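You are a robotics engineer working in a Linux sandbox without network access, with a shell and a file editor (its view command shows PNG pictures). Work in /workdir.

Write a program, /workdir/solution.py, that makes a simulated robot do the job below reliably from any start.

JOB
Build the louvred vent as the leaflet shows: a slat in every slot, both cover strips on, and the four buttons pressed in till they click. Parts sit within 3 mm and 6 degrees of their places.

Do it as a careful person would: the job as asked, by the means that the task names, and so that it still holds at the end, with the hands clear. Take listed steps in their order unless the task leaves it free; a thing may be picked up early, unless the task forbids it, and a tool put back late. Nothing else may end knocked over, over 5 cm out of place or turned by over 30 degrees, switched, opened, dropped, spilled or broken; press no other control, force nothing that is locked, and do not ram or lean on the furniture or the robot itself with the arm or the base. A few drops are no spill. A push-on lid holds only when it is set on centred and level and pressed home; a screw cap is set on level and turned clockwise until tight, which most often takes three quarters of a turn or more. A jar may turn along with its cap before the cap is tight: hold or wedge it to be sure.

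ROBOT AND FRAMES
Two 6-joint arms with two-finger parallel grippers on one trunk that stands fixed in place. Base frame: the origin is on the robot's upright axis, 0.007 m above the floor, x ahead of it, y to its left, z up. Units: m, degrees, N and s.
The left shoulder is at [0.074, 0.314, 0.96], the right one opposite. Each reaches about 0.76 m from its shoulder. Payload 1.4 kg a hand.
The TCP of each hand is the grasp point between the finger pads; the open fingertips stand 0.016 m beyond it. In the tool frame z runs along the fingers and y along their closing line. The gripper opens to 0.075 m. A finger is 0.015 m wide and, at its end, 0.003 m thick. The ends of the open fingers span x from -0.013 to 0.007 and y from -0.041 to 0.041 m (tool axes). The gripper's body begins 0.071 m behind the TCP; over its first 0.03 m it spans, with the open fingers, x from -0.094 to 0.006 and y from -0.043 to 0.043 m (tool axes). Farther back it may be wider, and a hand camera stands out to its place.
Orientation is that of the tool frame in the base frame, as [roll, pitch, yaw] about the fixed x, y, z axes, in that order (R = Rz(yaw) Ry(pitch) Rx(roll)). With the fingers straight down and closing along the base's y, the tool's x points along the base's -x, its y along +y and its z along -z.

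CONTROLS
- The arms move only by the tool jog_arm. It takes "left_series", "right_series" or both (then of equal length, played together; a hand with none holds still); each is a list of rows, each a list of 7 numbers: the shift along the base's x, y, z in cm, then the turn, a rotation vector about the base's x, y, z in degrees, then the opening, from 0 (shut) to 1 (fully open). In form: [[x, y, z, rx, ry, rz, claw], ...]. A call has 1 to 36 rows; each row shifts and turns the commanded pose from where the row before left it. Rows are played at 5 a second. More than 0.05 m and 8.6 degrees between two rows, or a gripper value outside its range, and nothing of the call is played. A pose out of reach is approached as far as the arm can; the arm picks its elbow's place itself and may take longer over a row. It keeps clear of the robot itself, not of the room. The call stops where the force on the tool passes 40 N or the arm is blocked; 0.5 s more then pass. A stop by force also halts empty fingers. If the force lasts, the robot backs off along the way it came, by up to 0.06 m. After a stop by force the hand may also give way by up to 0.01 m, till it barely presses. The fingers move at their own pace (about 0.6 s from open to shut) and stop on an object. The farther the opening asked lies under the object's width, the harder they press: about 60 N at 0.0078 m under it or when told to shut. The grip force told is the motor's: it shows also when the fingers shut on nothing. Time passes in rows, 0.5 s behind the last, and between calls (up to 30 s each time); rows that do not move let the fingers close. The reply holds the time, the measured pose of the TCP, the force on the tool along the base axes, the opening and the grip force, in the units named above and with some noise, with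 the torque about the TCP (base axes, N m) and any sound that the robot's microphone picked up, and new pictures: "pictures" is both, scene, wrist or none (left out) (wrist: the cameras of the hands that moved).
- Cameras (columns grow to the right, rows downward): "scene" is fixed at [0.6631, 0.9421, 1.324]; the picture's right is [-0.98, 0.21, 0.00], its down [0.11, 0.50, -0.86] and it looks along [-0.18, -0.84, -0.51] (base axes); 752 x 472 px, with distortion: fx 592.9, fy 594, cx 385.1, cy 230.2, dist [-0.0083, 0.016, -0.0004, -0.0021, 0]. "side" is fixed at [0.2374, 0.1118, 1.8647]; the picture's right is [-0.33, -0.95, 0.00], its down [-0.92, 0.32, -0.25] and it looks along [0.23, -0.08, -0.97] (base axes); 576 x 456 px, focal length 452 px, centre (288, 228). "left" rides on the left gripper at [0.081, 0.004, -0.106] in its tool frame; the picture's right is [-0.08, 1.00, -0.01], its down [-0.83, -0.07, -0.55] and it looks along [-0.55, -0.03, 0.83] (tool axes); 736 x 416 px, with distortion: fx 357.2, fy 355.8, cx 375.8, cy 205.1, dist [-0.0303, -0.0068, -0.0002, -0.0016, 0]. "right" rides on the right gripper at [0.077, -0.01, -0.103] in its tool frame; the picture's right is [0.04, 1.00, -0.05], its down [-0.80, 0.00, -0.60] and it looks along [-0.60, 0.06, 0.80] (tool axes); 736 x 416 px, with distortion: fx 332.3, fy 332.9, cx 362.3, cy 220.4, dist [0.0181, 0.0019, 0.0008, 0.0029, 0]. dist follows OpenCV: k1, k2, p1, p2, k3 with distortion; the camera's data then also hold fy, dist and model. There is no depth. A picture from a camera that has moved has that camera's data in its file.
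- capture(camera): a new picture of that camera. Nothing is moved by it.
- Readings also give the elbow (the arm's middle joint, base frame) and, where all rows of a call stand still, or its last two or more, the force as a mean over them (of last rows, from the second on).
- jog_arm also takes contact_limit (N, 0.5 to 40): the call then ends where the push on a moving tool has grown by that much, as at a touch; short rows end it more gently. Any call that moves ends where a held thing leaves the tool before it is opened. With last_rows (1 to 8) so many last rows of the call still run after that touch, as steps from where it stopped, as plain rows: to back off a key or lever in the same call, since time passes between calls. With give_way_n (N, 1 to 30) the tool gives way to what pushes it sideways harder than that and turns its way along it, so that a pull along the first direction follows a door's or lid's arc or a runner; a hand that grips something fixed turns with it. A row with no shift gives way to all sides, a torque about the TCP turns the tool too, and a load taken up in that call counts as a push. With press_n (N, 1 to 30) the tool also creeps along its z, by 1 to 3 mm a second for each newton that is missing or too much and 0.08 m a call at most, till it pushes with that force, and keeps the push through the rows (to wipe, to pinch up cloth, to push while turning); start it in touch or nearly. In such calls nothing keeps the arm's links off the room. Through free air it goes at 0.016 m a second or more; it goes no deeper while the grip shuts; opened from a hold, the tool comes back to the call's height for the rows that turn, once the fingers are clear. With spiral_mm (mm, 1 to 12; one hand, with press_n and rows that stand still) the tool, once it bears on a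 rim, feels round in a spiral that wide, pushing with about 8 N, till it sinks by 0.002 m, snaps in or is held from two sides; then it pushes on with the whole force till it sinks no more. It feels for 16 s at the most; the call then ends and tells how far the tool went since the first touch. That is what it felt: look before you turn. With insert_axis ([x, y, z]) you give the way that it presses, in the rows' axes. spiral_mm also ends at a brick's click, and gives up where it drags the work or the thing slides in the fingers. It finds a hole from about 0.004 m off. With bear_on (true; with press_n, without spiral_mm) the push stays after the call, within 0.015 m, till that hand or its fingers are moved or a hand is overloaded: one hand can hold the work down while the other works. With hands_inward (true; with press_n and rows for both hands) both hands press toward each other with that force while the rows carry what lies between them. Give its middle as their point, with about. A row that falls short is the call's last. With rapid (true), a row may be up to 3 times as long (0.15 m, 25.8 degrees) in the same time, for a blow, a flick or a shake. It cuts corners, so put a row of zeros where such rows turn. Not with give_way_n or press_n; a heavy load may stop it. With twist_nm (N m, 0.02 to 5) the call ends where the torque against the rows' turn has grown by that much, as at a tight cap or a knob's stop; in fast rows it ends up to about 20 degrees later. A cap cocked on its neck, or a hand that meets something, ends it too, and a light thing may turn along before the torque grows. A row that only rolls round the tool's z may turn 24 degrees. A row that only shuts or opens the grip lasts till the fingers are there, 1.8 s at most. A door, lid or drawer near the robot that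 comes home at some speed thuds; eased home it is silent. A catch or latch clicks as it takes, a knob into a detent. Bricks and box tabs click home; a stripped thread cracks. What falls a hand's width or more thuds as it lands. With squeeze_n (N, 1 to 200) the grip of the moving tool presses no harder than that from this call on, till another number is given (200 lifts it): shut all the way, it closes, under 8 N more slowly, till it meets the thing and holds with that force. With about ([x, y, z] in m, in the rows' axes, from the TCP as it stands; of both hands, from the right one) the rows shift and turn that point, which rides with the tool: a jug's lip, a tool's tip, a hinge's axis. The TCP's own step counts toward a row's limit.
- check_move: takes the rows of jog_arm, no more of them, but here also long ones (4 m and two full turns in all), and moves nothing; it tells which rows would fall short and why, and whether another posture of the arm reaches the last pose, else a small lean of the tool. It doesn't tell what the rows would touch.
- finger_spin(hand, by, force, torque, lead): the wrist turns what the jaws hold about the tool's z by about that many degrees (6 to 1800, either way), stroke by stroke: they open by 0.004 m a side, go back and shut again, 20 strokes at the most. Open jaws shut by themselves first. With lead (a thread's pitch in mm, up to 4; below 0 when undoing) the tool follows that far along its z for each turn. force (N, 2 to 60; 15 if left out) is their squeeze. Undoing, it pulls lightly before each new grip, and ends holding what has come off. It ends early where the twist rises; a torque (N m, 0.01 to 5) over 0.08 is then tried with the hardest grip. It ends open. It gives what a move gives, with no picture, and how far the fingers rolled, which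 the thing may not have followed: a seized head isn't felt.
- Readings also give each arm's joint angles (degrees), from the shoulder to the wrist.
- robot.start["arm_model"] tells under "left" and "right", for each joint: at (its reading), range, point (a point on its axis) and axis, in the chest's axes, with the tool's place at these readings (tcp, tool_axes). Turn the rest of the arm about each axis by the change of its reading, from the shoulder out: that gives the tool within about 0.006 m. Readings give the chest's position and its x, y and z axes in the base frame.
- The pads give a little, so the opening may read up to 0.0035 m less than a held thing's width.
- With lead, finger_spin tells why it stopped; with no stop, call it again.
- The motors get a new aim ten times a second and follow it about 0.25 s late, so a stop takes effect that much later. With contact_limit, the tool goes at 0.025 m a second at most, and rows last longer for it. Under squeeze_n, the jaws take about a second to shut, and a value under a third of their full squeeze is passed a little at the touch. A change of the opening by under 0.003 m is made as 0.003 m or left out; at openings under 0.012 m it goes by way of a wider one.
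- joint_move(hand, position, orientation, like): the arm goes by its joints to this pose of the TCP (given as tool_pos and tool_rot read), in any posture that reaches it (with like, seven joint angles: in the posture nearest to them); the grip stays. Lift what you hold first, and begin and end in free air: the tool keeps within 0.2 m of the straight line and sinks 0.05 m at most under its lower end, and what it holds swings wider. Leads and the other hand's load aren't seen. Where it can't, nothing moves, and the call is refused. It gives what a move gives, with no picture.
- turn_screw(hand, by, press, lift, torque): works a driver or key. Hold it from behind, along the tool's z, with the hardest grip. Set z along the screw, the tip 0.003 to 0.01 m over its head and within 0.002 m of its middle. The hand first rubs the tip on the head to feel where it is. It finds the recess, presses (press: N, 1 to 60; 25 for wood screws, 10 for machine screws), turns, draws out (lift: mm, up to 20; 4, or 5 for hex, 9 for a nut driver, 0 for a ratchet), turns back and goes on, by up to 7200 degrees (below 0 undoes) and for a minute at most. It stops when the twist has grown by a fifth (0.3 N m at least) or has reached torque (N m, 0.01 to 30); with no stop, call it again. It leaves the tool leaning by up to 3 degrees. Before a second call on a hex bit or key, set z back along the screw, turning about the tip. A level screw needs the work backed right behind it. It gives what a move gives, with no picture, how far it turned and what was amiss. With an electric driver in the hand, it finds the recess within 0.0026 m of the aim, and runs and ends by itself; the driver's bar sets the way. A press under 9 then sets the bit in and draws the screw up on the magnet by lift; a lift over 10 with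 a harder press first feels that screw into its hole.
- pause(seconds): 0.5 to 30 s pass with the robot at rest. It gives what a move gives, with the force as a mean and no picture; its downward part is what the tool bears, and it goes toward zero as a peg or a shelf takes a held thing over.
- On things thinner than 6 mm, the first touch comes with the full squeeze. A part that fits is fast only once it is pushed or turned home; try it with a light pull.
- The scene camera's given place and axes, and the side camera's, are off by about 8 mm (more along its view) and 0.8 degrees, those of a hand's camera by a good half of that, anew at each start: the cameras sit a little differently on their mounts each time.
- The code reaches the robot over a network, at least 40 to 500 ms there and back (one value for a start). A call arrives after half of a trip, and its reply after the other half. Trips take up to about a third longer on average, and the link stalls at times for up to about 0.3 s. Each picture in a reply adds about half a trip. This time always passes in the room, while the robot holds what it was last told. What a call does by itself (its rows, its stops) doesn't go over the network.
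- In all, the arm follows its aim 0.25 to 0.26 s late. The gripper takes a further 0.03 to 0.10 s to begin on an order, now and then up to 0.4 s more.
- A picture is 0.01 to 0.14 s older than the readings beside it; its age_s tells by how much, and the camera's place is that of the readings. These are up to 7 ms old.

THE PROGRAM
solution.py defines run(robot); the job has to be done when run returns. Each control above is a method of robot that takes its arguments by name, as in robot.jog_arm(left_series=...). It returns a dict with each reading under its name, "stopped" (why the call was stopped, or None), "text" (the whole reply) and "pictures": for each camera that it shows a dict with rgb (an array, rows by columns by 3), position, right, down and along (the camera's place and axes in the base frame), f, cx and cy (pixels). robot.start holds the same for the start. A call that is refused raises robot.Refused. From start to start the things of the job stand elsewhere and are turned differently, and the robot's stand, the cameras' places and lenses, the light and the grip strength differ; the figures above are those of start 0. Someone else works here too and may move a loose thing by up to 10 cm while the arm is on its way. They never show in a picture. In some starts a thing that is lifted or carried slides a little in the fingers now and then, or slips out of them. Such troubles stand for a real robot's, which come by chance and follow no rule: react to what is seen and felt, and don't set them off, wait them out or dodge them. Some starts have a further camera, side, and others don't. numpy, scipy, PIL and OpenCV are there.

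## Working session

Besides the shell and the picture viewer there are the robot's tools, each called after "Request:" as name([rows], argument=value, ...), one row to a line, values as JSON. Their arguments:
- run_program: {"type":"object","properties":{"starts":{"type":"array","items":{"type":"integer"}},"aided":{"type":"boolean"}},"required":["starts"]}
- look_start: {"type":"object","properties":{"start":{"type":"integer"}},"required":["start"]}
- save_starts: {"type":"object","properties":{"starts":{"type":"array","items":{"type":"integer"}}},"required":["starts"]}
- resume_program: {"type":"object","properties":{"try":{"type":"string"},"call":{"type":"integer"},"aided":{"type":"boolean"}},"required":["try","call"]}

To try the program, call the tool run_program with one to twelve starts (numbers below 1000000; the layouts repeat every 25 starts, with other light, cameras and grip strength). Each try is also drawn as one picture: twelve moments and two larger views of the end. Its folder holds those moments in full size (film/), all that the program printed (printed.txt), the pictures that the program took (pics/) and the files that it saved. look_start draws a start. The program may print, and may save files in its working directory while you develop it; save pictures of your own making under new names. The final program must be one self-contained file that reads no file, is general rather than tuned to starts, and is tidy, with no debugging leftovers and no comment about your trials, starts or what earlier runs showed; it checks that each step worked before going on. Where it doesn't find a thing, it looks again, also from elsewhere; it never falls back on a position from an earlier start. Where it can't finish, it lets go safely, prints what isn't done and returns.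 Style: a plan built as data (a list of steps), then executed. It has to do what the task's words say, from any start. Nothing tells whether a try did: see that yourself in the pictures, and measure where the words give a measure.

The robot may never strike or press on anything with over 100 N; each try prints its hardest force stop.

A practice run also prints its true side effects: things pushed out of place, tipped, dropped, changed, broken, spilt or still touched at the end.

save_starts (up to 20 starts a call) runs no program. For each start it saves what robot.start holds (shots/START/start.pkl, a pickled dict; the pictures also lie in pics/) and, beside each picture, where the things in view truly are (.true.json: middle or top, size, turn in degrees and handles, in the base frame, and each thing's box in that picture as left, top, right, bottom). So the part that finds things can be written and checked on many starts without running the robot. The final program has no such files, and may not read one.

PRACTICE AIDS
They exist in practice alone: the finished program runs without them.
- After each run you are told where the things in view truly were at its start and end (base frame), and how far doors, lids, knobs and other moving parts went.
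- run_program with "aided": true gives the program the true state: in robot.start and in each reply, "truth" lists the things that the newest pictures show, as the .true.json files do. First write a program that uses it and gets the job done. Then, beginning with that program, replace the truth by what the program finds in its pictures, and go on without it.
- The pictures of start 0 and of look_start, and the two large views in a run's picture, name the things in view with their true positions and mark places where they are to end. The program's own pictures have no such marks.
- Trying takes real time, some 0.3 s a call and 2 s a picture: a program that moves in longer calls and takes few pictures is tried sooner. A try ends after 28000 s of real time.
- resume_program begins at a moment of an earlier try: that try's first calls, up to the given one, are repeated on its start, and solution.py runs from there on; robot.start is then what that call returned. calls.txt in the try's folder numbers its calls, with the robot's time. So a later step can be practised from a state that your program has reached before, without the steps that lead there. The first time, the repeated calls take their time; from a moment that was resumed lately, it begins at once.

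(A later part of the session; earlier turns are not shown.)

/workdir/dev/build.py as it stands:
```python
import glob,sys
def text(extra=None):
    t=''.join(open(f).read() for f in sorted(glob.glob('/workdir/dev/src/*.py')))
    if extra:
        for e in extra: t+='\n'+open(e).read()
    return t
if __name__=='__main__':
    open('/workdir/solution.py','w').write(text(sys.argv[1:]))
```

```bash
cd /workdir && python3 dev/build.py && wc -l solution.py && awk 'length>120' solution.py && python3 dev/unused.py; sed -n 1,520p solution.py
```

```text
2099 solution.py
unused defs ['run']
unused names {'_'} set()
moving {'self'}
undefined set()
"""Builds the louvred vent: seven slats, two cover strips, four buttons.

All places are measured with the hand cameras by fitting solid models of the
parts to the edges in the pictures. The arms are soft, so every part is led
home by touch, with light pushes against the faces that guide it.
"""
import collections
import itertools
import re

import cv2
import numpy as np
from scipy.linalg import block_diag
from scipy.spatial import ConvexHull
from scipy.spatial.transform import Rotation

MM = 0.001
DEG = np.pi / 180
X, Y, Z = np.eye(3)


# ---------------------------------------------------------------- poses

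def unit(v):
    return v / np.linalg.norm(v, axis=-1, keepdims=True)


def rot(vector):
    return cv2.Rodrigues(np.asarray(vector, float))[0]


def rotvec(matrix):
    axis = (matrix - matrix.T)[[2, 0, 1], [1, 2, 0]] / 2
    sine, cosine = np.linalg.norm(axis), (np.trace(matrix) - 1) / 2
    if cosine < -0.9:
        return Rotation.from_matrix(matrix).as_rotvec()
    return axis * np.arctan2(sine, cosine) / max(sine, 1e-12)


def squared(axes):
    """The rotation nearest to three rounded axes."""
    return Rotation.from_matrix(np.array(axes).T).as_matrix()


def pose(position=(0, 0, 0), rotation=None):
    t = np.eye(4)
    t[:3, 3] = position
    if rotation is not None:
        t[:3, :3] = rotation
    return t


def inv(t):
    return pose(-t[:3, :3].T @ t[:3, 3], t[:3, :3].T)


def carry(t, points):
    return np.asarray(points, float) @ t[:3, :3].T + t[:3, 3]


def nudge(t, twist):
    """The pose shifted by twist[:3] and turned in place by twist[3:]."""
    return pose(t[:3, 3] + twist[:3], rot(twist[3:]) @ t[:3, :3])


def offset(t, origin):
    """The twist that nudges origin to t."""
    return np.r_[t[:3, 3] - origin[:3, 3], rotvec(t[:3, :3] @ origin[:3, :3].T)]


def cross_matrix(v):
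    return np.array([[0, -v[2], v[1]], [v[2], 0, -v[0]], [-v[1], v[0], 0]])


def spread(shift_mm, turn_deg, axes=None):
    """Covariance of a twist from its deviations along and about three axes."""
    s = np.r_[np.ones(3) * shift_mm * MM, np.ones(3) * turn_deg * DEG]
    both = np.kron(np.eye(2), np.eye(3) if axes is None else axes)
    return both @ np.diag(s ** 2) @ both.T


# ---------------------------------------------------------------- solid models

NOTHING, BOARD, RED, COVER, PALE, BEECH, TABLE, HOLE, ROBOT, FINGER = range(10)


class Solid:
    """A convex piece, given by its corners in mm."""

    def __init__(self, corners, material, rounded=False):
        self.corners = np.array(corners, float) * MM
        self.material = material
        self.middle = self.corners.mean(axis=0)
        self.radius = np.linalg.norm(self.corners - self.middle, axis=1).max()
        hull = ConvexHull(self.corners)
        _, first, face = np.unique(np.round(hull.equations, 5) + 0.0, axis=0,
                                   return_index=True, return_inverse=True)
        self.planes = hull.equations[first]
        self.edges = []
        for i, (simplex, neighbours) in enumerate(zip(hull.simplices, hull.neighbors)):
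            for k, j in enumerate(neighbours):
                a, b = self.planes[face[i], :3], self.planes[face[j], :3]
                if i < j and a @ b < 0.99999:
                    outline_only = material == FINGER or rounded and a @ b > 0.6
                    self.edges.append((*self.corners[np.delete(simplex, k)], a, b, outline_only))


def box(xs, ys, zs, material):
    return Solid([(x, y, z) for x in xs for y in ys for z in zs], material)


def lathe(x, y, profile, material, sides=16):
    """A turned piece about an upright axis; profile lists (radius, height)."""
    angles = np.arange(sides) * 2 * np.pi / sides
    return Solid([(x + r * np.cos(a), y + r * np.sin(a), z) for r, z in profile for a in angles],
                 material, rounded=True)


def hole(x, y, z, radius):
    return lathe(x, y, [(radius, z - 0.03), (radius, z + 0.03)], HOLE)


def clipped(polygon, *limits):
    """The part of a convex polygon where normal . point <= level for all limits."""
    for normal, level in limits:
        points, polygon = np.array(polygon, float), []
        for p, q in zip(points, np.roll(points, -1, axis=0)):
            a, b = p @ normal - level, q @ normal - level
            if a <= 0:
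                polygon.append(p)
            if a * b < 0:
                polygon.append(p + (q - p) * a / (a - b))
    return polygon


def along_edges(solids, spacing):
    """Rows of: a point on an edge, the step to the next, the two faces' normals, outline only."""
    rows = []
    for solid in solids:
        for p, q, a, b, outline_only in solid.edges:
            count = max(1, int(round(np.linalg.norm(q - p) / spacing)))
            rows += [np.r_[p + (q - p) * (i + 0.5) / count, (q - p) / count, a, b, outline_only]
                     for i in range(count)]
    return np.array(rows).reshape(-1, 13)


class Shape:
    """Solids that move together, with points along their edges."""

    def __init__(self, solids, spacing=2 * MM):
        self.solids = solids
        rows = along_edges([s for s in solids if s.material not in (ROBOT, TABLE)], spacing)
        self.points, self.steps, self.side_a, self.side_b = np.split(rows[:, :12], 4, axis=1)
        self.soft = rows[:, 12] > 0
        self.hard = [s for s in solids if s.material != HOLE]
        feelers = np.concatenate([s.corners for s in self.hard] + [along_edges(self.hard, 5 * MM)[:, :3]])
        self.feelers = feelers[np.unique(np.round(feelers / (2 * MM)), axis=0, return_index=True)[1]]
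        self.middles = np.array([s.middle for s in self.hard])
        self.radii = np.array([s.radius for s in self.hard])


class Body:
    """A shape at a place; with a covariance, the fit may move it."""

    def __init__(self, shape, place=None, covariance=None):
        self.shape = shape
        self.place = np.eye(4) if place is None else place
        self.covariance = covariance


def cast(bodies, eye, rays):
    """First hits of unit rays: distance, material, normal and index of the body."""
    count = len(rays)
    depth = np.full(count, 9.0)
    material = np.zeros(count, int)
    normal = np.zeros((count, 3))
    owner = np.full(count, -1)
    for index, body in enumerate(bodies):
        turn = body.place[:3, :3]
        origin, local = carry(inv(body.place), eye), rays @ turn
        for solid in body.shape.solids:
            towards = unit(solid.corners - origin)
            axis = unit(towards.mean(axis=0))
            cone = (towards @ axis).min()
            near = np.flatnonzero(local @ axis >= cone) if cone > 0 else np.arange(count)
            if not len(near):
                continue
            slope = local[near] @ solid.planes[:, :3].T + 1e-12
            t = -(solid.planes[:, :3] @ origin + solid.planes[:, 3]) / slope
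            entries = np.where(slope < 0, t, -9)
            entry = entries.max(axis=1)
            hit = (entry <= np.where(slope > 0, t, 9).min(axis=1)) & (entry > 0) & (entry < depth[near])
            near = near[hit]
            depth[near], material[near], owner[near] = entry[hit], solid.material, index
            normal[near] = solid.planes[entries[hit].argmax(axis=1), :3] @ turn.T
    return depth, material, normal, owner


def clearance(some, others, enough=0.03):
    """About how far two groups of bodies are apart; below zero they overlap."""
    for a, b in itertools.product(some, others):
        for probe, target in ((a, b), (b, a)):
            shape, between = target.shape, inv(target.place) @ probe.place
            points = between[:3, :3] @ probe.shape.feelers.T + between[:3, 3:]
            outside = np.maximum(points.min(axis=1) - shape.middles, shape.middles - points.max(axis=1))
            for i in np.flatnonzero(np.linalg.norm(np.maximum(outside, 0), axis=1) - shape.radii < enough):
                planes = shape.hard[i].planes
                enough = min(enough, (planes[:, :3] @ points + planes[:, 3:]).max(axis=0).min())
    return enough

# ---------------------------------------------------------------- the kit
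# Sizes in mm. The jig's axes: origin on the board under the frame's middle,
# x along the slats away from the robot, y to the left, z up.

PIXEL_CENTRE = 0.5
FRAME_TOP = 41.8
TABLE_TOP = -7.0
SLOT_ANGLE = 49.5 * DEG
SLOT_DOWN = np.array([0, np.cos(SLOT_ANGLE), -np.sin(SLOT_ANGLE)])
SLOT_FACE = np.array([0, np.sin(SLOT_ANGLE), np.cos(SLOT_ANGLE)])
SLOT_MIDDLES = [np.array([0, 32.0 * k - 0.2, 22.7]) for k in range(-3, 4)]
SLAT_SIZE = np.array([148.6, 6.4, 41.4])
STRIP_SIZE = np.array([29.8, 276.0, 9.6])
RAIL_X, PIN_Y, BUTTON_Y = 82.0, 55.0, 118.0
BUTTON_HEAD, BUTTON_STEM, BUTTON_TOP = 16.0, 20.0, 12.7
FINGER_END = np.array([[7.0, 0.0, 16.0], [-4.3, 0.0, 16.0]])     # front and back corner, in the tool's axes
FINGERTIP = FINGER_END[0]
SIGHT = np.array([-np.sin(18 * DEG), 0, np.cos(18 * DEG)])     # a hand camera's clearest line, in the tool's axes
FIELD = np.array([0.85, 0.47])


def frame_solids():
    face, down = SLOT_FACE[1:], SLOT_DOWN[1:]
    outline = [(-138, 0), (138, 0), (138, FRAME_TOP), (-138, FRAME_TOP)]
    walls = [middle[1:] @ face for middle in SLOT_MIDDLES] + [1e3]
    teeth = [clipped(outline, (face, walls[0] - 3.85))]
    for k, middle in enumerate(SLOT_MIDDLES):
        lower, upper = walls[k] - 3.85, walls[k] + 3.85
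        lip = (upper - FRAME_TOP * face[1]) / face[0] + 2.3
        teeth.append(clipped(outline, (-face, -upper), (face, walls[k + 1] - 3.85), ((-1, 0), -lip)))
        teeth.append(clipped(outline, (face, upper), (-face, -lower), (-down, -(middle[1:] @ down + 21))))
    solids = []
    for s in (-1, 1):
        solids.append(box((s * 75.1, s * 95), (-138, 138), (0, FRAME_TOP), RED))
        solids.append(box((-67.1, 67.1), (s * 118.2, s * 138), (0, FRAME_TOP), RED))
        solids += [Solid([(s * x, y, z) for x in (67.1, 75.1) for y, z in tooth], RED) for tooth in teeth]
        for t in (-1, 1):
            solids.append(hole(s * RAIL_X, t * BUTTON_Y, FRAME_TOP, 4.3))
            pin = [(3, FRAME_TOP), (3, FRAME_TOP + 5.3), (1.2, FRAME_TOP + 9.3)]
            solids.append(lathe(s * RAIL_X, t * PIN_Y, pin, BEECH, 12))
    return solids


def jig_solids():
    solids = [box((-170, 149.5), (-400, 400), (-0.2, 0), BOARD),
              box((-170, 149.5), (-400, 400), (TABLE_TOP, -0.2), TABLE),
              box((-220, 185), (-460, 460), (-40, TABLE_TOP), TABLE),
              box((-99.5, 79.5), (-366, -338.6), (0, 24), PALE)]
    for s in (-1, 1):
        solids += [box((s * 69.8, s * 107.5), (t * 112.8, t * 150.5), (0, 7.8), PALE) for t in (-1, 1)]
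        solids.append(box((s * 43.1, s * 56.9), (167.5, 388.5), (0, 19.4), PALE))
        solids.append(box((s * 90 - 15, s * 90 - 5), (-295, -178), (0, 7.8), PALE))
    return solids


def strip_solids():
    x, y, z = STRIP_SIZE / 2
    return [box((-x, x), (-y, y), (-z, z), COVER)] + [
        hole(0, t * along, s * z, radius) for s in (-1, 1) for t in (-1, 1)
        for along, radius in ((BUTTON_Y, 4.55), (PIN_Y, 3.3))]


def button_solids():
    """A button about the middle of its head's underside, stem down."""
    head = [(8, 0), (8, 6.5), (7.4, 9), (6, 11.2), (3.5, BUTTON_TOP)]
    stem = [(4, 0), (4, 3 - BUTTON_STEM), (3.3, 1 - BUTTON_STEM), (2, -BUTTON_STEM)]
    return [lathe(0, 0, head, BEECH, 20), lathe(0, 0, stem, BEECH, 12)]


def finger_solids(side, material, margin):
    """A finger of the shut gripper, in the tool's axes."""
    sections = [[(x + margin * dx, side * (y + margin * dy), z + margin * (z > 0))
                 for x, y, dx, dy in ((7, inner, 1, -1), (7, outer, 1, 1), (back, inner, -1, -1),
                                      (back, inner + thickness, -1, 1))]
                for z, inner, outer, back, thickness in ((16, 0, 2.7, -4.3, 1.5), (-11, 1.2, 7.6, -33.6, 1.5),
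                                                         (-42, 0.5, 20.5, -62, 1.5), (-72, 0, 28, -94, 20))]
    return [Solid(a + b, material) for a, b in zip(sections, sections[1:])]


def palm_solids():
    camera = [(x, y, z) for x, z in ((101, -92), (60, -118), (114, -113), (76, -141)) for y in (-26, 26)]
    return [box((-96, 8), (-45, 45), (-135, -69), ROBOT), box((-80, -8), (-36, 36), (-260, -135), ROBOT),
            box((0, 76), (-22, 22), (-160, -122), ROBOT), Solid(camera, ROBOT)]


FRAME = Shape(frame_solids())
JIG = Shape(jig_solids())
BACKDROP = Shape([box((-220, 400), (-600, 600), (-40, TABLE_TOP), TABLE),
                  box((215, 400), (-250, 250), (-40, 20), TABLE), box((260, 400), (-250, 250), (20, 300), TABLE)])
SLAT = Shape([box(*np.outer(SLAT_SIZE / 2, (-1, 1)), PALE)])
STRIP = Shape(strip_solids())
BUTTON = Shape(button_solids(), 1 * MM)
PALM = Shape(palm_solids())
FOREARM = Shape([lathe(0, 0, [(50, 0), (50, 270)], ROBOT, 8)])
JAWS = [Shape(finger_solids(side, ROBOT, 1.0)) for side in (-1, 1)]
FINGERTIPS = [Shape(finger_solids(side, FINGER, 0.0)[:2]) for side in (-1, 1)]
FINGER_ROOTS = Shape([box((-100, 12), (-90, 90), (-80, -36), ROBOT)])


RACK_PLACES = [pose(np.array([0, 182.2 + 32 * k, 26.8]) * MM) for k in range(7)]
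BLOCK_PLACES = [pose(np.array([x, -352.3, 24]) * MM) for x in (-85, -35, 15, 65)]
STRIP_STORE = np.array([0, -240, 13]) * MM
SLOT_PLACES = [pose(middle * MM, np.c_[X, SLOT_FACE, -SLOT_DOWN]) for middle in SLOT_MIDDLES]
STRIP_PLACES = [pose(np.array([x, 0, FRAME_TOP + STRIP_SIZE[2] / 2]) * MM) for x in (RAIL_X, -RAIL_X)]
BUTTON_PLACES = [pose(np.array([x, y, FRAME_TOP + STRIP_SIZE[2]]) * MM)
                 for x in (RAIL_X, -RAIL_X) for y in (BUTTON_Y, -BUTTON_Y)]
HALF_TURNS = [np.eye(4)] + [pose(rotation=rot(axis * np.pi)) for axis in (X, Y, Z)]


class Kind:
    """A kind of loose part, its seats in the vent and in the store, and beads (x, y, z, radius) that fill it.

    Turned by lying it has its length along x; tilts says how far it may pitch and roll from there.
    """

    def __init__(self, name, shape, size, seats, stores, tint, beads, lying, tilts):
        self.name, self.shape, self.size = name, shape, np.array(size) * MM
        self.seats, self.stores, self.tint = seats, stores, tint
        self.vagueness = (3, 15) if shape is BUTTON else (6, 4)     # of a first guess at its place: mm, degrees
        self.beads, self.lying, self.tilts = np.array(beads) * MM, rot(lying * np.pi / 2), np.radians(tilts)

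    def apart(self, one, other):
        """How far the part's points move from one place to another; a turn that changes nothing doesn't count."""
        if self.shape is BUTTON:
            return np.linalg.norm(carry(one, self.beads[-4:, :3]) - carry(other, self.beads[-4:, :3]), axis=1).max()
        corners = self.shape.solids[0].corners
        return min(np.linalg.norm(carry(one @ turn, corners) - carry(other, corners), axis=1).max()
                   for turn in HALF_TURNS)


def beads_in(size):
    radius = size.min() / 2
    return [(*middle, radius) for middle in itertools.product(
        *(np.linspace(radius - side / 2, side / 2 - radius, int(np.ceil(side / 10))) for side in size))]


BUTTON_BEADS = [(x, y, 4, 4) for x in (-3, 3) for y in (-3, 3)] + [(0, 0, z, 4) for z in (9, -4, -10, -16)]
SLATS = Kind("slat", SLAT, SLAT_SIZE, SLOT_PLACES, RACK_PLACES, PALE, beads_in(SLAT_SIZE), X, (15, 50))
STRIPS = Kind("strip", STRIP, STRIP_SIZE, STRIP_PLACES, [], RED, beads_in(STRIP_SIZE), Z, (8, 20))
BUTTONS = Kind("button", BUTTON, [BUTTON_HEAD] * 3, BUTTON_PLACES, BLOCK_PLACES, PALE, BUTTON_BEADS, Y, (60, 1))


def gripper(tool, gap, fingers=JAWS):
    return [Body(shape, tool @ pose(Y * side * gap / 2)) for side, shape in zip((-1, 1), fingers)] + [Body(PALM, tool)]

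# ---------------------------------------------------------------- pictures

BOLD_REACH = 22     # a wider search heeds only the outlines of frame and board
CHANCE_SHARE = 0.3

# Usual look of each material: log brightness, log red/green, log green/blue.
LOOKS = np.array([[0.5, 0.2, 0.2], [0.0, 0.2, 0.08], [0.28, 0.55, 0.08], [0.28, 0.52, 0.1], [0.77, 0.16, 0.2],
                  [0.85, 0.26, 0.24], [0.85, 0.19, 0.28], [-0.6, 0.62, 0.1], [0.0, 0.1, 0.05], [-0.4, 0.05, -0.05]])
SCATTER = np.array([0.5, 0.11, 0.12])


def looks_of(rgb):
    r, g, b = np.moveaxis(np.asarray(rgb, np.float32) + 6, -1, 0)
    return np.stack([np.log(r + g + b), np.log(r / g), np.log(g / b)], axis=-1)


def camera_pose(picture):
    return pose(picture["position"], squared([picture["right"], picture["down"], picture["along"]]))


class Palette:
    """How the materials look to one camera; it learns that from the views that were fitted."""

    def __init__(self):
        self.looks, self.doubt = LOOKS.copy(), np.zeros_like(LOOKS)
        self.doubt[[NOTHING, ROBOT]] = 0.25, 0.15, 0.15
        self.doubt[[RED, COVER, BEECH, TABLE, HOLE]] = 0.0, 0.03, 0.1
        self.samples = {material: [] for material in (RED, COVER, PALE, BEECH, TABLE)}
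        self.casts = []

    def learn(self, view, bodies):
        pixels = view.grid(5).reshape(-1, 2)
        _, material, normal, _ = view.trace(bodies, view.rays(pixels))
        looks, material = looks_of(view.colours(pixels)), material * (normal[:, 2] > 0.5)
        if np.sum(material == BOARD) < 200:
            return
        board = np.median(looks[material == BOARD], axis=0)
        self.casts.append(board - LOOKS[BOARD])
        self.doubt[NOTHING] = 0.1, 0.0, 0.03
        for each, samples in self.samples.items():
            if np.sum(material == each) > 20:
                samples.append(np.median(looks[material == each], axis=0) - board)
                self.looks[each], self.doubt[each] = LOOKS[BOARD] + np.median(samples, axis=0), 0.0

    def change(self, material, colours):
        """The change of look across edges; a side of unknown material counts as looking as usual."""
        looks = looks_of(colours)
        if self.casts:
            looks[material == NOTHING] = self.looks[NOTHING] + np.median(self.casts, axis=0)
        return looks[1] - looks[0]

    def steps(self, material, depth, normal):
        """The change of look from one side of each edge to the other, and its scatter.

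        Upright faces and those that lie deeper are darker, red wood is redder in the shade,
        and undersides take on the table's warm light.
        """
        deeper = np.tanh((depth[1] - depth[0]) / 0.015) * ~np.isin(material, (NOTHING, TABLE)).any(axis=0)
        light = 0.35 * (normal[1, :, 2] - normal[0, :, 2]) * (material != FINGER).all(axis=0) - 0.4 * deeper
        under = np.maximum(-normal[..., 2:], 0) * (material != FINGER)[..., None]
        step = self.looks[material[1]] - self.looks[material[0]] + (under[1] - under[0]) * (-0.2, 0.15, 0.2)
        step[:, 0] += light
        step[:, 1] -= 0.2 * light * np.isin(material, (RED, COVER)).mean(axis=0)
        doubt = (self.doubt[material] + 0.1 * under).sum(axis=0) + np.outer(np.abs(deeper), X / 5)
        return step, SCATTER + 0.25 * np.abs(step) + doubt


class View:
    """A picture, the place of its camera, and the robot's parts that hide some of it."""

    def __init__(self, picture, palette, place, covariance=None, screens=()):
        self.palette = palette
        self.image = cv2.GaussianBlur(picture["rgb"].astype(np.float32), (0, 0), 0.6)
        self.focal = np.array([picture["f"], picture.get("fy", picture["f"])])
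        self.centre = np.array([picture["cx"], picture["cy"]]) - PIXEL_CENTRE
        self.dist = np.array(picture.get("dist", np.zeros(5)), float)
        self.size = np.array(self.image.shape[1::-1])
        self.place, self.covariance = place, covariance
        self.screens = list(screens)

    def project(self, points):
        """Pixels of points; those behind or far beside the camera land outside."""
        local = (np.asarray(points) - self.place[:3, 3]) @ self.place[:3, :3]
        x, y = np.moveaxis(np.clip(local[..., :2] / np.maximum(local[..., 2:], 1e-4), -1.5, 1.5), -1, 0)
        k1, k2, p1, p2, k3 = self.dist
        r = np.minimum(x * x + y * y, 2.0)
        gain = 1 + r * (k1 + r * (k2 + r * k3))
        bent = np.stack([x * gain + 2 * p1 * x * y + p2 * (r + 2 * x * x),
                         y * gain + p1 * (r + 2 * y * y) + 2 * p2 * x * y], axis=-1)
        return np.where(local[..., 2:] > 0.01, bent * self.focal + self.centre, -1e3)

    def rays(self, pixels):
        flat = (np.asarray(pixels, float).reshape(-1, 1, 2) - self.centre) / self.focal
        flat = cv2.undistortPoints(flat, np.eye(3), self.dist)[:, 0]
        return unit(np.c_[flat, np.ones(len(flat))]) @ self.place[:3, :3].T

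    def inside(self, pixels, margin=3):
        return np.all((pixels >= margin) & (pixels <= self.size - 1 - margin), axis=-1)

    def colours(self, pixels):
        grid = np.asarray(pixels, np.float32)
        flat = grid.reshape(len(grid), -1, 2)
        seen = cv2.remap(self.image, flat, None, cv2.INTER_LINEAR, borderMode=cv2.BORDER_REPLICATE)
        return seen.reshape(grid.shape[:-1] + (3,))

    def trace(self, bodies, rays):
        screens = [Body(s.shape, self.place @ s.place) for s in self.screens]
        return cast(list(bodies) + screens, self.place[:3, 3], rays)

    def grid(self, step):
        return np.stack(np.meshgrid(*(np.arange(0, n, step) + (step - 1) / 2 for n in self.size)), axis=-1)

    def expected(self, bodies, step=4):
        """Pictures of the material that each pixel should show, and of its distance."""
        grid = self.grid(step)
        depth, material, _, _ = self.trace(bodies, self.rays(grid))
        return [np.kron(v.reshape(grid.shape[:2]), np.ones((step, step), int))[:self.size[1], :self.size[0]]
                for v in (material, depth)]


class Edges:
    """The models' edges that a view should show, and the steps of colour found across them."""

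    def __init__(self, view, bodies, reach, only=None):
        self.view, self.reach = view, reach
        eye = view.place[:3, 3]
        parts = [self.facing(view, body, index) for index, body in enumerate(bodies) if only in (None, body)]
        local, points, across, owner = (np.concatenate(p) for p in zip(*parts))
        self.count = len(points)
        if not self.count:
            return
        pixels = view.project(points)
        probes = np.concatenate([pixels + across * s for s in (-1.0, 1.0, -3.0, 3.0)])
        rays = np.concatenate([unit(points - eye), view.rays(probes)])
        depth, material, normal, hit = (a.reshape((5, len(points)) + a.shape[1:]) for a in view.trace(bodies, rays))
        distance = np.linalg.norm(points - eye, axis=1)
        clear = (depth[0] > distance - 0.5 * MM) & np.all((material != ROBOT) | (depth > distance), axis=0)
        differs = ((material[1] != material[2]) | (np.sum(normal[1] * normal[2], axis=1) < 0.75)
                   | (hit[1] != hit[2]) & (np.abs(depth[1] - depth[2]) > 0.012))
        plain = (material[1] == material[3]) & (material[2] == material[4])
        keep = clear & differs & plain
        if only:
            material = np.where(hit == owner, material, NOTHING)
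        elif reach > BOLD_REACH:
            keep &= (material[1] != material[2]) & ~np.isin(material[1:3], (PALE, BEECH, HOLE)).any(axis=0)
        self.local, self.owner, self.across = local[keep], owner[keep], across[keep]
        self.pixels, self.count = pixels[keep], int(keep.sum())
        if self.count:
            self.search(material[1:3, keep], depth[1:3, keep], normal[1:3, keep])

    @staticmethod
    def facing(view, body, index):
        shape = body.shape
        sight = carry(inv(body.place), view.place[:3, 3]) - shape.points
        a, b = np.sum(sight * shape.side_a, axis=1) > 0, np.sum(sight * shape.side_b, axis=1) > 0
        front = np.flatnonzero(np.where(shape.soft, a != b, a | b))
        pixels = view.project(carry(body.place, shape.points[front]))
        step = view.project(carry(body.place, (shape.points + shape.steps)[front])) - pixels
        length = np.linalg.norm(step, axis=1)
        keep = view.inside(pixels, 5) & (front * 0.618034 % 1 < length / 4) & (length < 100)
        local = shape.points[front[keep]]
        across = step[keep, ::-1] * [-1, 1] / length[keep, None]
        return local, carry(body.place, local), across, np.full(len(local), index)

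    def search(self, material, depth, normal):
```

```bash
cd /workdir && cp solution.py dev/final_030.py && grep -n "open(\|pickle\|dev/" solution.py
```

```text
(no output)
```

Request:
run_program(starts=[42,43,44,45,46,47,48,49,50,51,52,53], aided=false)

```text
start 42: the program ran to its end; ended at 1031 s after 422 calls; force stops 0; side effects: none; picture: runs/030_start42/film.png
truly, at the start (base frame, m): louvre slat middle [0.558, 0.414, 0.779], turned -89.0 degrees; louvre slat middle [0.558, 0.382, 0.779], turned 91.0 degrees; louvre slat middle [0.559, 0.35, 0.779], turned 91.0 degrees; louvre slat middle [0.559, 0.318, 0.779], turned 91.0 degrees; louvre slat middle [0.56, 0.286, 0.779], turned 91.0 degrees; louvre slat middle [0.56, 0.254, 0.779], turned 91.0 degrees; louvre slat middle [0.561, 0.222, 0.779], turned 91.0 degrees; cover strip middle [0.543, -0.179, 0.765], turned 173.0 degrees; cover strip middle [0.559, -0.244, 0.765], turned 168.0 degrees; beech button middle [0.484, -0.313, 0.772], turned -133.0 degrees; beech button middle [0.534, -0.312, 0.772], turned 103.0 degrees; beech button middle [0.584, -0.311, 0.772], turned -38.0 degrees; beech button middle [0.634, -0.311, 0.772], turned -146.0 degrees
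truly, at the end (base frame, m): louvre slat middle [0.562, 0.136, 0.774], turned 91.0 degrees; louvre slat middle [0.563, 0.104, 0.774], turned -89.0 degrees; louvre slat middle [0.563, 0.072, 0.774], turned -89.0 degrees; louvre slat middle [0.564, 0.04, 0.774], turned -89.0 degrees; louvre slat middle [0.564, 0.008, 0.774], turned -89.0 degrees; louvre slat middle [0.564, -0.024, 0.774], turned -89.0 degrees; louvre slat middle [0.565, -0.056, 0.774], turned -89.0 degrees; cover strip middle [0.645, 0.041, 0.799], turned 91.0 degrees; cover strip middle [0.481, 0.039, 0.799], turned -89.0 degrees; beech button middle [0.48, 0.157, 0.801], turned -83.0 degrees; beech button middle [0.483, -0.079, 0.801], turned 132.0 degrees; beech button middle [0.647, -0.077, 0.801], turned -15.0 degrees; beech button middle [0.644, 0.159, 0.801], turned -89.0 degrees
The vent is built.

start 43: the program ran to its end; ended at 1104 s after 472 calls; force stops 0; side effects: none; picture: runs/030_start43/film.png
truly, at the start (base frame, m): louvre slat middle [0.53, 0.305, 0.787], turned 92.0 degrees; louvre slat middle [0.531, 0.273, 0.787], turned 92.0 degrees; louvre slat middle [0.532, 0.241, 0.787], turned 92.0 degrees; louvre slat middle [0.534, 0.209, 0.787], turned 92.0 degrees; louvre slat middle [0.535, 0.177, 0.787], turned 92.0 degrees; louvre slat middle [0.536, 0.145, 0.787], turned 92.0 degrees; louvre slat middle [0.538, 0.113, 0.787], turned 92.0 degrees; cover strip middle [0.541, -0.289, 0.773], turned -11.0 degrees; cover strip middle [0.519, -0.341, 0.773], turned 173.0 degrees; beech button middle [0.474, -0.424, 0.779], turned 69.0 degrees; beech button middle [0.524, -0.422, 0.779], turned 124.0 degrees; beech button middle [0.574, -0.42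, 0.779], turned 138.0 degrees; beech button middle [0.624, -0.418, 0.779], turned -41.0 degrees
truly, at the end (base frame, m): louvre slat middle [0.541, 0.027, 0.782], turned -88.0 degrees; louvre slat middle [0.542, -0.005, 0.782], turned -88.0 degrees; louvre slat middle [0.543, -0.037, 0.782], turned -88.0 degrees; louvre slat middle [0.544, -0.069, 0.782], turned -88.0 degrees; louvre slat middle [0.546, -0.101, 0.782], turned -88.0 degrees; louvre slat middle [0.547, -0.133, 0.782], turned -88.0 degrees; louvre slat middle [0.548, -0.165, 0.782], turned -88.0 degrees; cover strip middle [0.626, -0.066, 0.807], turned 92.0 degrees; cover strip middle [0.462, -0.072, 0.807], turned -88.0 degrees; beech button middle [0.458, 0.046, 0.808], turned 128.0 degrees; beech button middle [0.467, -0.19, 0.808], turned 157.0 degrees; beech button middle [0.631, -0.184, 0.808], turned 166.0 degrees; beech button middle [0.622, 0.052, 0.808], turned 10.0 degrees
slat 4: a slat slipped out of the left hand
cover strip 1: a strip slipped out of the right hand
The vent is built.

start 44: the program ran to its end; ended at 1013 s after 414 calls; force stops 0; side effects: none; picture: runs/030_start44/film.png
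truly, at the start (base frame, m): louvre slat middle [0.582, 0.362, 0.769], turned 86.0 degrees; louvre slat middle [0.58, 0.33, 0.769], turned 86.0 degrees; louvre slat middle [0.578, 0.298, 0.769], turned 86.0 degrees; louvre slat middle [0.576, 0.267, 0.769], turned 86.0 degrees; louvre slat middle [0.574, 0.235, 0.769], turned 86.0 degrees; louvre slat middle [0.572, 0.203, 0.769], turned 86.0 degrees; louvre slat middle [0.57, 0.171, 0.769], turned 86.0 degrees; cover strip middle [0.528, -0.203, 0.755], turned 180.0 degrees; cover strip middle [0.512, -0.265, 0.755], turned 6.0 degrees; beech button middle [0.453, -0.357, 0.762], turned 51.0 degrees; beech button middle [0.502, -0.36, 0.762], turned -25.0 degrees; beech button middle [0.552, -0.363, 0.762], turned 18.0 degrees; beech button middle [0.602, -0.366, 0.762], turned 94.0 degrees; louvre frame middle [0.559, -0.011, 0.768], turned -94.0 degrees; louvre jig board middle [0.549, -0.01, 0.744], turned -94.0 degrees
truly, at the end (base frame, m): louvre slat middle [0.564, 0.085, 0.765], turned -93.0 degrees; louvre slat middle [0.563, 0.053, 0.765], turned -93.0 degrees; louvre slat middle [0.561, 0.021, 0.765], turned -93.0 degrees; louvre slat middle [0.559, -0.011, 0.765], turned -93.0 degrees; louvre slat middle [0.557, -0.043, 0.765], turned -93.0 degrees; louvre slat middle [0.555, -0.075, 0.765], turned -93.0 degrees; louvre slat middle [0.553, -0.107, 0.765], turned -93.0 degrees; cover strip middle [0.641, -0.016, 0.79], turned -94.0 degrees; cover strip middle [0.477, -0.006, 0.79], turned 87.0 degrees; beech button middle [0.484, 0.112, 0.791], turned 102.0 degrees; beech button middle [0.47, -0.124, 0.791], turned 6.0 degrees; beech button middle [0.634, -0.134, 0.791], turned 37.0 degrees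; beech button middle [0.648, 0.102, 0.791], turned 145.0 degrees
The vent is built.

start 45: the program ran to its end; ended at 1003 s after 456 calls; force stops 0; side effects: none; picture: runs/030_start45/film.png
truly, at the start (base frame, m): louvre slat middle [0.539, 0.398, 0.787], turned 96.0 degrees; louvre slat middle [0.543, 0.366, 0.787], turned 96.0 degrees; louvre slat middle [0.546, 0.334, 0.787], turned 96.0 degrees; louvre slat middle [0.549, 0.302, 0.787], turned 96.0 degrees; louvre slat middle [0.553, 0.271, 0.787], turned 96.0 degrees; louvre slat middle [0.556, 0.239, 0.787], turned 96.0 degrees; louvre slat middle [0.56, 0.207, 0.787], turned 96.0 degrees; cover strip middle [0.586, -0.19, 0.773], turned -178.0 degrees; cover strip middle [0.594, -0.264, 0.773], turned 174.0 degrees; beech button middle [0.532, -0.333, 0.779], turned -156.0 degrees; beech button middle [0.582, -0.328, 0.779], turned 2.0 degrees; beech button middle [0.631, -0.322, 0.779], turned -5.0 degrees; beech button middle [0.681, -0.317, 0.779], turned 29.0 degrees
truly, at the end (base frame, m): louvre slat middle [0.569, 0.121, 0.782], turned -84.0 degrees; louvre slat middle [0.572, 0.089, 0.782], turned -84.0 degrees; louvre slat middle [0.576, 0.058, 0.782], turned -84.0 degrees; louvre slat middle [0.578, 0.026, 0.782], turned -84.0 degrees; louvre slat middle [0.582, -0.006, 0.782], turned -84.0 degrees; louvre slat middle [0.585, -0.038, 0.782], turned -84.0 degrees; louvre slat middle [0.589, -0.07, 0.782], turned -84.0 degrees; cover strip middle [0.66, 0.035, 0.807], turned -84.0 degrees; cover strip middle [0.497, 0.017, 0.807], turned -84.0 degrees; beech button middle [0.485, 0.135, 0.809], turned -102.0 degrees; beech button middle [0.51, -0.1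, 0.809], turned 35.0 degrees; beech button middle [0.673, -0.083, 0.809], turned 15.0 degrees; beech button middle [0.648, 0.152, 0.809], turned 88.0 degrees
The vent is built.

start 46: the program ran to its end; ended at 954 s after 418 calls; force stops 0; side effects: none; picture: runs/030_start46/film.png
truly, at the start (base frame, m): louvre slat middle [0.583, 0.339, 0.769], turned 87.0 degrees; louvre slat middle [0.581, 0.307, 0.769], turned 87.0 degrees; louvre slat middle [0.58, 0.275, 0.769], turned 87.0 degrees; louvre slat middle [0.578, 0.243, 0.769], turned 87.0 degrees; louvre slat middle [0.576, 0.211, 0.769], turned -94.0 degrees; louvre slat middle [0.574, 0.179, 0.769], turned 87.0 degrees; louvre slat middle [0.572, 0.147, 0.769], turned 87.0 degrees; cover strip middle [0.539, -0.225, 0.755], turned 174.0 degrees; cover strip middle [0.548, -0.295, 0.755], turned 0.0 degrees; beech button middle [0.455, -0.381, 0.761], turned -25.0 degrees; beech button middle [0.505, -0.384, 0.761], turned -100.0 degrees; beech button middle [0.555, -0.387, 0.761], turned 145.0 degrees; beech button middle [0.605, -0.39, 0.761], turned -16.0 degrees
truly, at the end (base frame, m): louvre slat middle [0.567, 0.061, 0.764], turned -93.0 degrees; louvre slat middle [0.564, 0.029, 0.764], turned -93.0 degrees; louvre slat middle [0.563, -0.003, 0.764], turned -93.0 degrees; louvre slat middle [0.561, -0.035, 0.764], turned -93.0 degrees; louvre slat middle [0.559, -0.067, 0.764], turned 87.0 degrees; louvre slat middle [0.557, -0.099, 0.764], turned -93.0 degrees; louvre slat middle [0.556, -0.131, 0.764], turned -93.0 degrees; cover strip middle [0.643, -0.039, 0.789], turned -93.0 degrees; cover strip middle [0.479, -0.03, 0.789], turned 86.0 degrees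; beech button middle [0.486, 0.088, 0.79], turned 35.0 degrees; beech button middle [0.472, -0.147, 0.79], turned -67.0 degrees; beech button middle [0.636, -0.157, 0.79], turned 176.0 degrees; beech button middle [0.65, 0.079, 0.79], turned 44.0 degrees
The vent is built.

start 47: the program ran to its end; ended at 967 s after 408 calls; force stops 0; side effects: none; picture: runs/030_start47/film.png
truly, at the start (base frame, m): louvre slat middle [0.545, 0.249, 0.78], turned 89.0 degrees; louvre slat middle [0.544, 0.217, 0.78], turned 89.0 degrees; louvre slat middle [0.544, 0.185, 0.78], turned 89.0 degrees; louvre slat middle [0.543, 0.153, 0.78], turned 89.0 degrees; louvre slat middle [0.543, 0.121, 0.78], turned 89.0 degrees; louvre slat middle [0.543, 0.089, 0.78], turned 89.0 degrees; louvre slat middle [0.542, 0.057, 0.78], turned 89.0 degrees; cover strip middle [0.52, -0.335, 0.766], turned -5.0 degrees; cover strip middle [0.526, -0.417, 0.763], turned -168.0 degrees; beech button middle [0.451, -0.476, 0.772], turned 77.0 degrees; beech button middle [0.501, -0.476, 0.772], turned -103.0 degrees; beech button middle [0.551, -0.477, 0.772], turned -3.0 degrees; beech button middle [0.601, -0.477, 0.772], turned -85.0 degrees
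truly, at the end (base frame, m): louvre slat middle [0.541, -0.029, 0.775], turned -91.0 degrees; louvre slat middle [0.541, -0.061, 0.775], turned -91.0 degrees; louvre slat middle [0.54, -0.093, 0.775], turned -91.0 degrees; louvre slat middle [0.54, -0.125, 0.775], turned -91.0 degrees; louvre slat middle [0.54, -0.157, 0.775], turned -91.0 degrees; louvre slat middle [0.539, -0.189, 0.775], turned -91.0 degrees; louvre slat middle [0.539, -0.221, 0.775], turned -91.0 degrees; cover strip middle [0.622, -0.126, 0.8], turned 89.0 degrees; cover strip middle [0.458, -0.124, 0.8], turned -91.0 degrees; beech button middle [0.459, -0.006, 0.801], turned 139.0 degrees; beech button middle [0.457, -0.242, 0.801], turned -71.0 degrees; beech button middle [0.621, -0.244, 0.801], turned 23.0 degrees; beech button middle [0.623, -0.008, 0.801], turned -33.0 degrees; louvre frame middle [0.54, -0.125, 0.778], turned -91.0 degrees; louvre jig board middle [0.53, -0.125, 0.754], turned -91.0 degrees
slat 4: the slat is not home
The vent is built.

start 48: the program ran to its end; ended at 989 s after 390 calls; force stops 0; side effects: none; picture: runs/030_start48/film.png
truly, at the start (base frame, m): louvre slat middle [0.568, 0.279, 0.781], turned 88.0 degrees; louvre slat middle [0.567, 0.247, 0.781], turned 88.0 degrees; louvre slat middle [0.566, 0.215, 0.781], turned 88.0 degrees; louvre slat middle [0.565, 0.183, 0.781], turned 88.0 degrees; louvre slat middle [0.564, 0.151, 0.781], turned 88.0 degrees; louvre slat middle [0.563, 0.12, 0.781], turned 88.0 degrees; louvre slat middle [0.562, 0.088, 0.781], turned 88.0 degrees; cover strip middle [0.558, -0.276, 0.767], turned -179.0 degrees; cover strip middle [0.552, -0.346, 0.767], turned -170.0 degrees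; beech button middle [0.463, -0.444, 0.773], turned 162.0 degrees; beech button middle [0.513, -0.445, 0.773], turned 117.0 degrees; beech button middle [0.563, -0.447, 0.773], turned -80.0 degrees; beech button middle [0.613, -0.448, 0.773], turned 21.0 degrees
truly, at the end (base frame, m): louvre slat middle [0.56, 0.001, 0.776], turned -91.0 degrees; louvre slat middle [0.559, -0.031, 0.776], turned -91.0 degrees; louvre slat middle [0.558, -0.063, 0.776], turned -91.0 degrees; louvre slat middle [0.557, -0.095, 0.776], turned -91.0 degrees; louvre slat middle [0.557, -0.127, 0.776], turned -91.0 degrees; louvre slat middle [0.556, -0.159, 0.776], turned -91.0 degrees; louvre slat middle [0.555, -0.191, 0.776], turned -91.0 degrees; cover strip middle [0.639, -0.096, 0.801], turned -92.0 degrees; cover strip middle [0.475, -0.092, 0.801], turned -92.0 degrees; beech button middle [0.478, 0.026, 0.802], turned -136.0 degrees; beech button middle [0.472, -0.21, 0.802], turned 152.0 degrees; beech button middle [0.636, -0.214, 0.802], turned -62.0 degrees; beech button middle [0.642, 0.022, 0.802], turned 70.0 degrees; louvre frame middle [0.557, -0.094, 0.779], turned -91.0 degrees
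The vent is built.

start 49: the program ran to its end; ended at 1079 s after 429 calls; force stops 0; side effects: none; picture: runs/030_start49/film.png
truly, at the start (base frame, m): louvre slat middle [0.508, 0.386, 0.771], turned 97.0 degrees; louvre slat middle [0.512, 0.355, 0.771], turned 97.0 degrees; louvre slat middle [0.515, 0.323, 0.771], turned 97.0 degrees; louvre slat middle [0.519, 0.291, 0.771], turned 97.0 degrees; louvre slat middle [0.523, 0.259, 0.771], turned 97.0 degrees; louvre slat middle [0.526, 0.227, 0.771], turned 97.0 degrees; louvre slat middle [0.53, 0.196, 0.771], turned 97.0 degrees; cover strip middle [0.558, -0.179, 0.757], turned 176.0 degrees; cover strip middle [0.554, -0.278, 0.757], turned -164.0 degrees; beech button middle [0.507, -0.345, 0.764], turned -29.0 degrees; beech button middle [0.556, -0.339, 0.764], turned -52.0 degrees; beech button middle [0.606, -0.333, 0.764], turned 22.0 degrees; beech button middle [0.656, -0.327, 0.764], turned -32.0 degrees
truly, at the end (base frame, m): louvre slat middle [0.539, 0.11, 0.767], turned -83.0 degrees; louvre slat middle [0.543, 0.078, 0.767], turned -83.0 degrees; louvre slat middle [0.547, 0.046, 0.767], turned -83.0 degrees; louvre slat middle [0.551, 0.014, 0.767], turned -83.0 degrees; louvre slat middle [0.554, -0.017, 0.767], turned -83.0 degrees; louvre slat middle [0.558, -0.049, 0.767], turned -83.0 degrees; louvre slat middle [0.561, -0.081, 0.767], turned -83.0 degrees; cover strip middle [0.632, 0.024, 0.791], turned -84.0 degrees; cover strip middle [0.469, 0.005, 0.791], turned -83.0 degrees; beech button middle [0.455, 0.122, 0.793], turned 15.0 degrees; beech button middle [0.483, -0.112, 0.793], turned -27.0 degrees; beech button middle [0.646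, -0.093, 0.793], turned 43.0 degrees; beech button middle [0.618, 0.141, 0.793], turned 23.0 degrees
The vent is built.

start 50: the program ran to its end; ended at 946 s after 428 calls; force stops 0; side effects: none; picture: runs/030_start50/film.png
truly, at the start (base frame, m): louvre slat middle [0.497, 0.47, 0.77], turned 96.0 degrees; louvre slat middle [0.5, 0.439, 0.77], turned 96.0 degrees; louvre slat middle [0.504, 0.407, 0.77], turned 96.0 degrees; louvre slat middle [0.507, 0.375, 0.77], turned 96.0 degrees; louvre slat middle [0.51, 0.343, 0.77], turned 96.0 degrees; louvre slat middle [0.514, 0.311, 0.77], turned 96.0 degrees; louvre slat middle [0.517, 0.28, 0.77], turned 96.0 degrees; cover strip middle [0.562, -0.108, 0.756], turned -170.0 degrees; cover strip middle [0.554, -0.192, 0.756], turned -170.0 degrees; beech button middle [0.491, -0.261, 0.762], turned 94.0 degrees; beech button middle [0.54, -0.255, 0.762], turned -25.0 degrees; beech button middle [0.59, -0.25, 0.762], turned -38.0 degrees; beech button middle [0.64, -0.244, 0.762], turned -54.0 degrees
truly, at the end (base frame, m): louvre slat middle [0.526, 0.194, 0.765], turned -84.0 degrees; louvre slat middle [0.53, 0.162, 0.765], turned -84.0 degrees; louvre slat middle [0.533, 0.13, 0.765], turned -84.0 degrees; louvre slat middle [0.537, 0.098, 0.765], turned -84.0 degrees; louvre slat middle [0.54, 0.066, 0.765], turned -84.0 degrees; louvre slat middle [0.544, 0.034, 0.765], turned -84.0 degrees; louvre slat middle [0.547, 0.003, 0.765], turned -84.0 degrees; cover strip middle [0.618, 0.107, 0.79], turned -84.0 degrees; cover strip middle [0.455, 0.089, 0.79], turned -84.0 degrees; beech button middle [0.442, 0.207, 0.791], turned 143.0 degrees; beech button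 middle [0.468, -0.028, 0.791], turned 5.0 degrees; beech button middle [0.631, -0.01, 0.791], turned -18.0 degrees; beech button middle [0.605, 0.224, 0.791], turned -2.0 degrees; louvre frame middle [0.537, 0.098, 0.768], turned -84.0 degrees
The vent is built.

start 51: the program ran to its end; ended at 961 s after 427 calls; force stops 0; side effects: none; picture: runs/030_start51/film.png
truly, at the start (base frame, m): louvre slat middle [0.519, 0.424, 0.778], turned 97.0 degrees; louvre slat middle [0.523, 0.392, 0.778], turned 97.0 degrees; louvre slat middle [0.526, 0.361, 0.778], turned 97.0 degrees; louvre slat middle [0.53, 0.329, 0.778], turned 97.0 degrees; louvre slat middle [0.534, 0.297, 0.778], turned 97.0 degrees; louvre slat middle [0.537, 0.265, 0.778], turned 97.0 degrees; louvre slat middle [0.541, 0.233, 0.778], turned -83.0 degrees; cover strip middle [0.583, -0.148, 0.764], turned -170.0 degrees; cover strip middle [0.584, -0.238, 0.764], turned -178.0 degrees; beech button middle [0.518, -0.307, 0.77], turned -171.0 degrees; beech button middle [0.568, -0.301, 0.77], turned -169.0 degrees; beech button middle [0.617, -0.295, 0.77], turned 24.0 degrees; beech button middle [0.667, -0.29, 0.77], turned 36.0 degrees
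truly, at the end (base frame, m): louvre slat middle [0.551, 0.148, 0.773], turned -83.0 degrees; louvre slat middle [0.555, 0.116, 0.773], turned -83.0 degrees; louvre slat middle [0.558, 0.084, 0.773], turned -83.0 degrees; louvre slat middle [0.562, 0.052, 0.773], turned -83.0 degrees; louvre slat middle [0.566, 0.021, 0.773], turned -83.0 degrees; louvre slat middle [0.57, -0.011, 0.773], turned -83.0 degrees; louvre slat middle [0.573, -0.043, 0.773], turned 97.0 degrees; cover strip middle [0.644, 0.062, 0.798], turned -83.0 degrees; cover strip middle [0.48, 0.043, 0.798], turned -84.0 degrees; beech button middle [0.467, 0.16, 0.799], turned -122.0 degrees; beech button middle [0.494, -0.074, 0.799], turned -140.0 degrees; beech button middle [0.657, -0.055, 0.799], turned 57.0 degrees; beech button middle [0.63, 0.179, 0.799], turned 90.0 degrees
The vent is built.

start 52: the program ran to its end; ended at 870 s after 395 calls; force stops 0; side effects: none; picture: runs/030_start52/film.png
truly, at the start (base frame, m): louvre slat middle [0.535, 0.285, 0.782], turned 92.0 degrees; louvre slat middle [0.536, 0.253, 0.782], turned 92.0 degrees; louvre slat middle [0.537, 0.221, 0.782], turned 92.0 degrees; louvre slat middle [0.538, 0.189, 0.782], turned 92.0 degrees; louvre slat middle [0.539, 0.157, 0.782], turned 92.0 degrees; louvre slat middle [0.541, 0.125, 0.782], turned 92.0 degrees; louvre slat middle [0.542, 0.093, 0.782], turned 92.0 degrees; cover strip middle [0.529, -0.289, 0.768], turned 173.0 degrees; cover strip middle [0.523, -0.363, 0.768], turned -177.0 degrees; beech button middle [0.476, -0.443, 0.774], turned -140.0 degrees; beech button middle [0.526, -0.442, 0.774], turned 148.0 degrees; beech button middle [0.576, -0.44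, 0.774], turned -162.0 degrees; beech button middle [0.626, -0.438, 0.774], turned 104.0 degrees
truly, at the end (base frame, m): louvre slat middle [0.545, 0.007, 0.777], turned -88.0 degrees; louvre slat middle [0.546, -0.025, 0.777], turned -88.0 degrees; louvre slat middle [0.547, -0.057, 0.777], turned -88.0 degrees; louvre slat middle [0.549, -0.089, 0.777], turned -88.0 degrees; louvre slat middle [0.55, -0.121, 0.777], turned -88.0 degrees; louvre slat middle [0.55, -0.153, 0.777], turned -88.0 degrees; louvre slat middle [0.552, -0.185, 0.777], turned -88.0 degrees; cover strip middle [0.631, -0.085, 0.802], turned -88.0 degrees; cover strip middle [0.466, -0.091, 0.802], turned -88.0 degrees; beech button middle [0.462, 0.026, 0.803], turned -80.0 degrees; beech button middle [0.471, -0.209, 0.803], turned 179.0 degrees; beech button middle [0.635, -0.203, 0.803], turned -133.0 degrees; beech button middle [0.626, 0.032, 0.803], turned 154.0 degrees; louvre frame middle [0.548, -0.088, 0.78], turned -88.0 degrees
The vent is built.

start 53: the program ran to its end; ended at 1010 s after 450 calls; force stops 0; side effects: none; picture: runs/030_start53/film.png
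truly, at the start (base frame, m): louvre slat middle [0.538, 0.421, 0.782], turned 95.0 degrees; louvre slat middle [0.541, 0.389, 0.782], turned 95.0 degrees; louvre slat middle [0.543, 0.357, 0.782], turned 95.0 degrees; louvre slat middle [0.546, 0.325, 0.782], turned 95.0 degrees; louvre slat middle [0.548, 0.293, 0.782], turned 95.0 degrees; louvre slat middle [0.551, 0.262, 0.782], turned 95.0 degrees; louvre slat middle [0.553, 0.23, 0.782], turned 95.0 degrees; cover strip middle [0.589, -0.136, 0.768], turned -178.0 degrees; cover strip middle [0.567, -0.207, 0.768], turned -174.0 degrees; beech button middle [0.511, -0.309, 0.774], turned -23.0 degrees; beech button middle [0.56, -0.305, 0.774], turned 89.0 degrees; beech button middle [0.61, -0.302, 0.774], turned 57.0 degrees; beech button middle [0.66, -0.298, 0.774], turned 18.0 degrees
truly, at the end (base frame, m): louvre slat middle [0.56, 0.144, 0.777], turned -85.0 degrees; louvre slat middle [0.562, 0.112, 0.777], turned -85.0 degrees; louvre slat middle [0.565, 0.08, 0.777], turned -85.0 degrees; louvre slat middle [0.567, 0.048, 0.777], turned -85.0 degrees; louvre slat middle [0.57, 0.016, 0.777], turned -85.0 degrees; louvre slat middle [0.573, -0.016, 0.777], turned -85.0 degrees; louvre slat middle [0.575, -0.047, 0.777], turned -85.0 degrees; cover strip middle [0.649, 0.055, 0.802], turned -85.0 degrees; cover strip middle [0.486, 0.042, 0.802], turned -85.0 degrees; beech button middle [0.476, 0.159, 0.804], turned 31.0 degrees; beech button middle [0.495, -0.076, 0.804], turned 123.0 degrees; beech button middle [0.659, -0.063, 0.804], turned 77.0 degrees; beech button middle [0.64, 0.173, 0.804], turned 64.0 degrees
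truly, parts that move: white sample box inner wall turns from 90 (shut) to 0 (open) degrees: 0 at the start, 0 to 0 on the way, 0 at the end
The vent is built.
```

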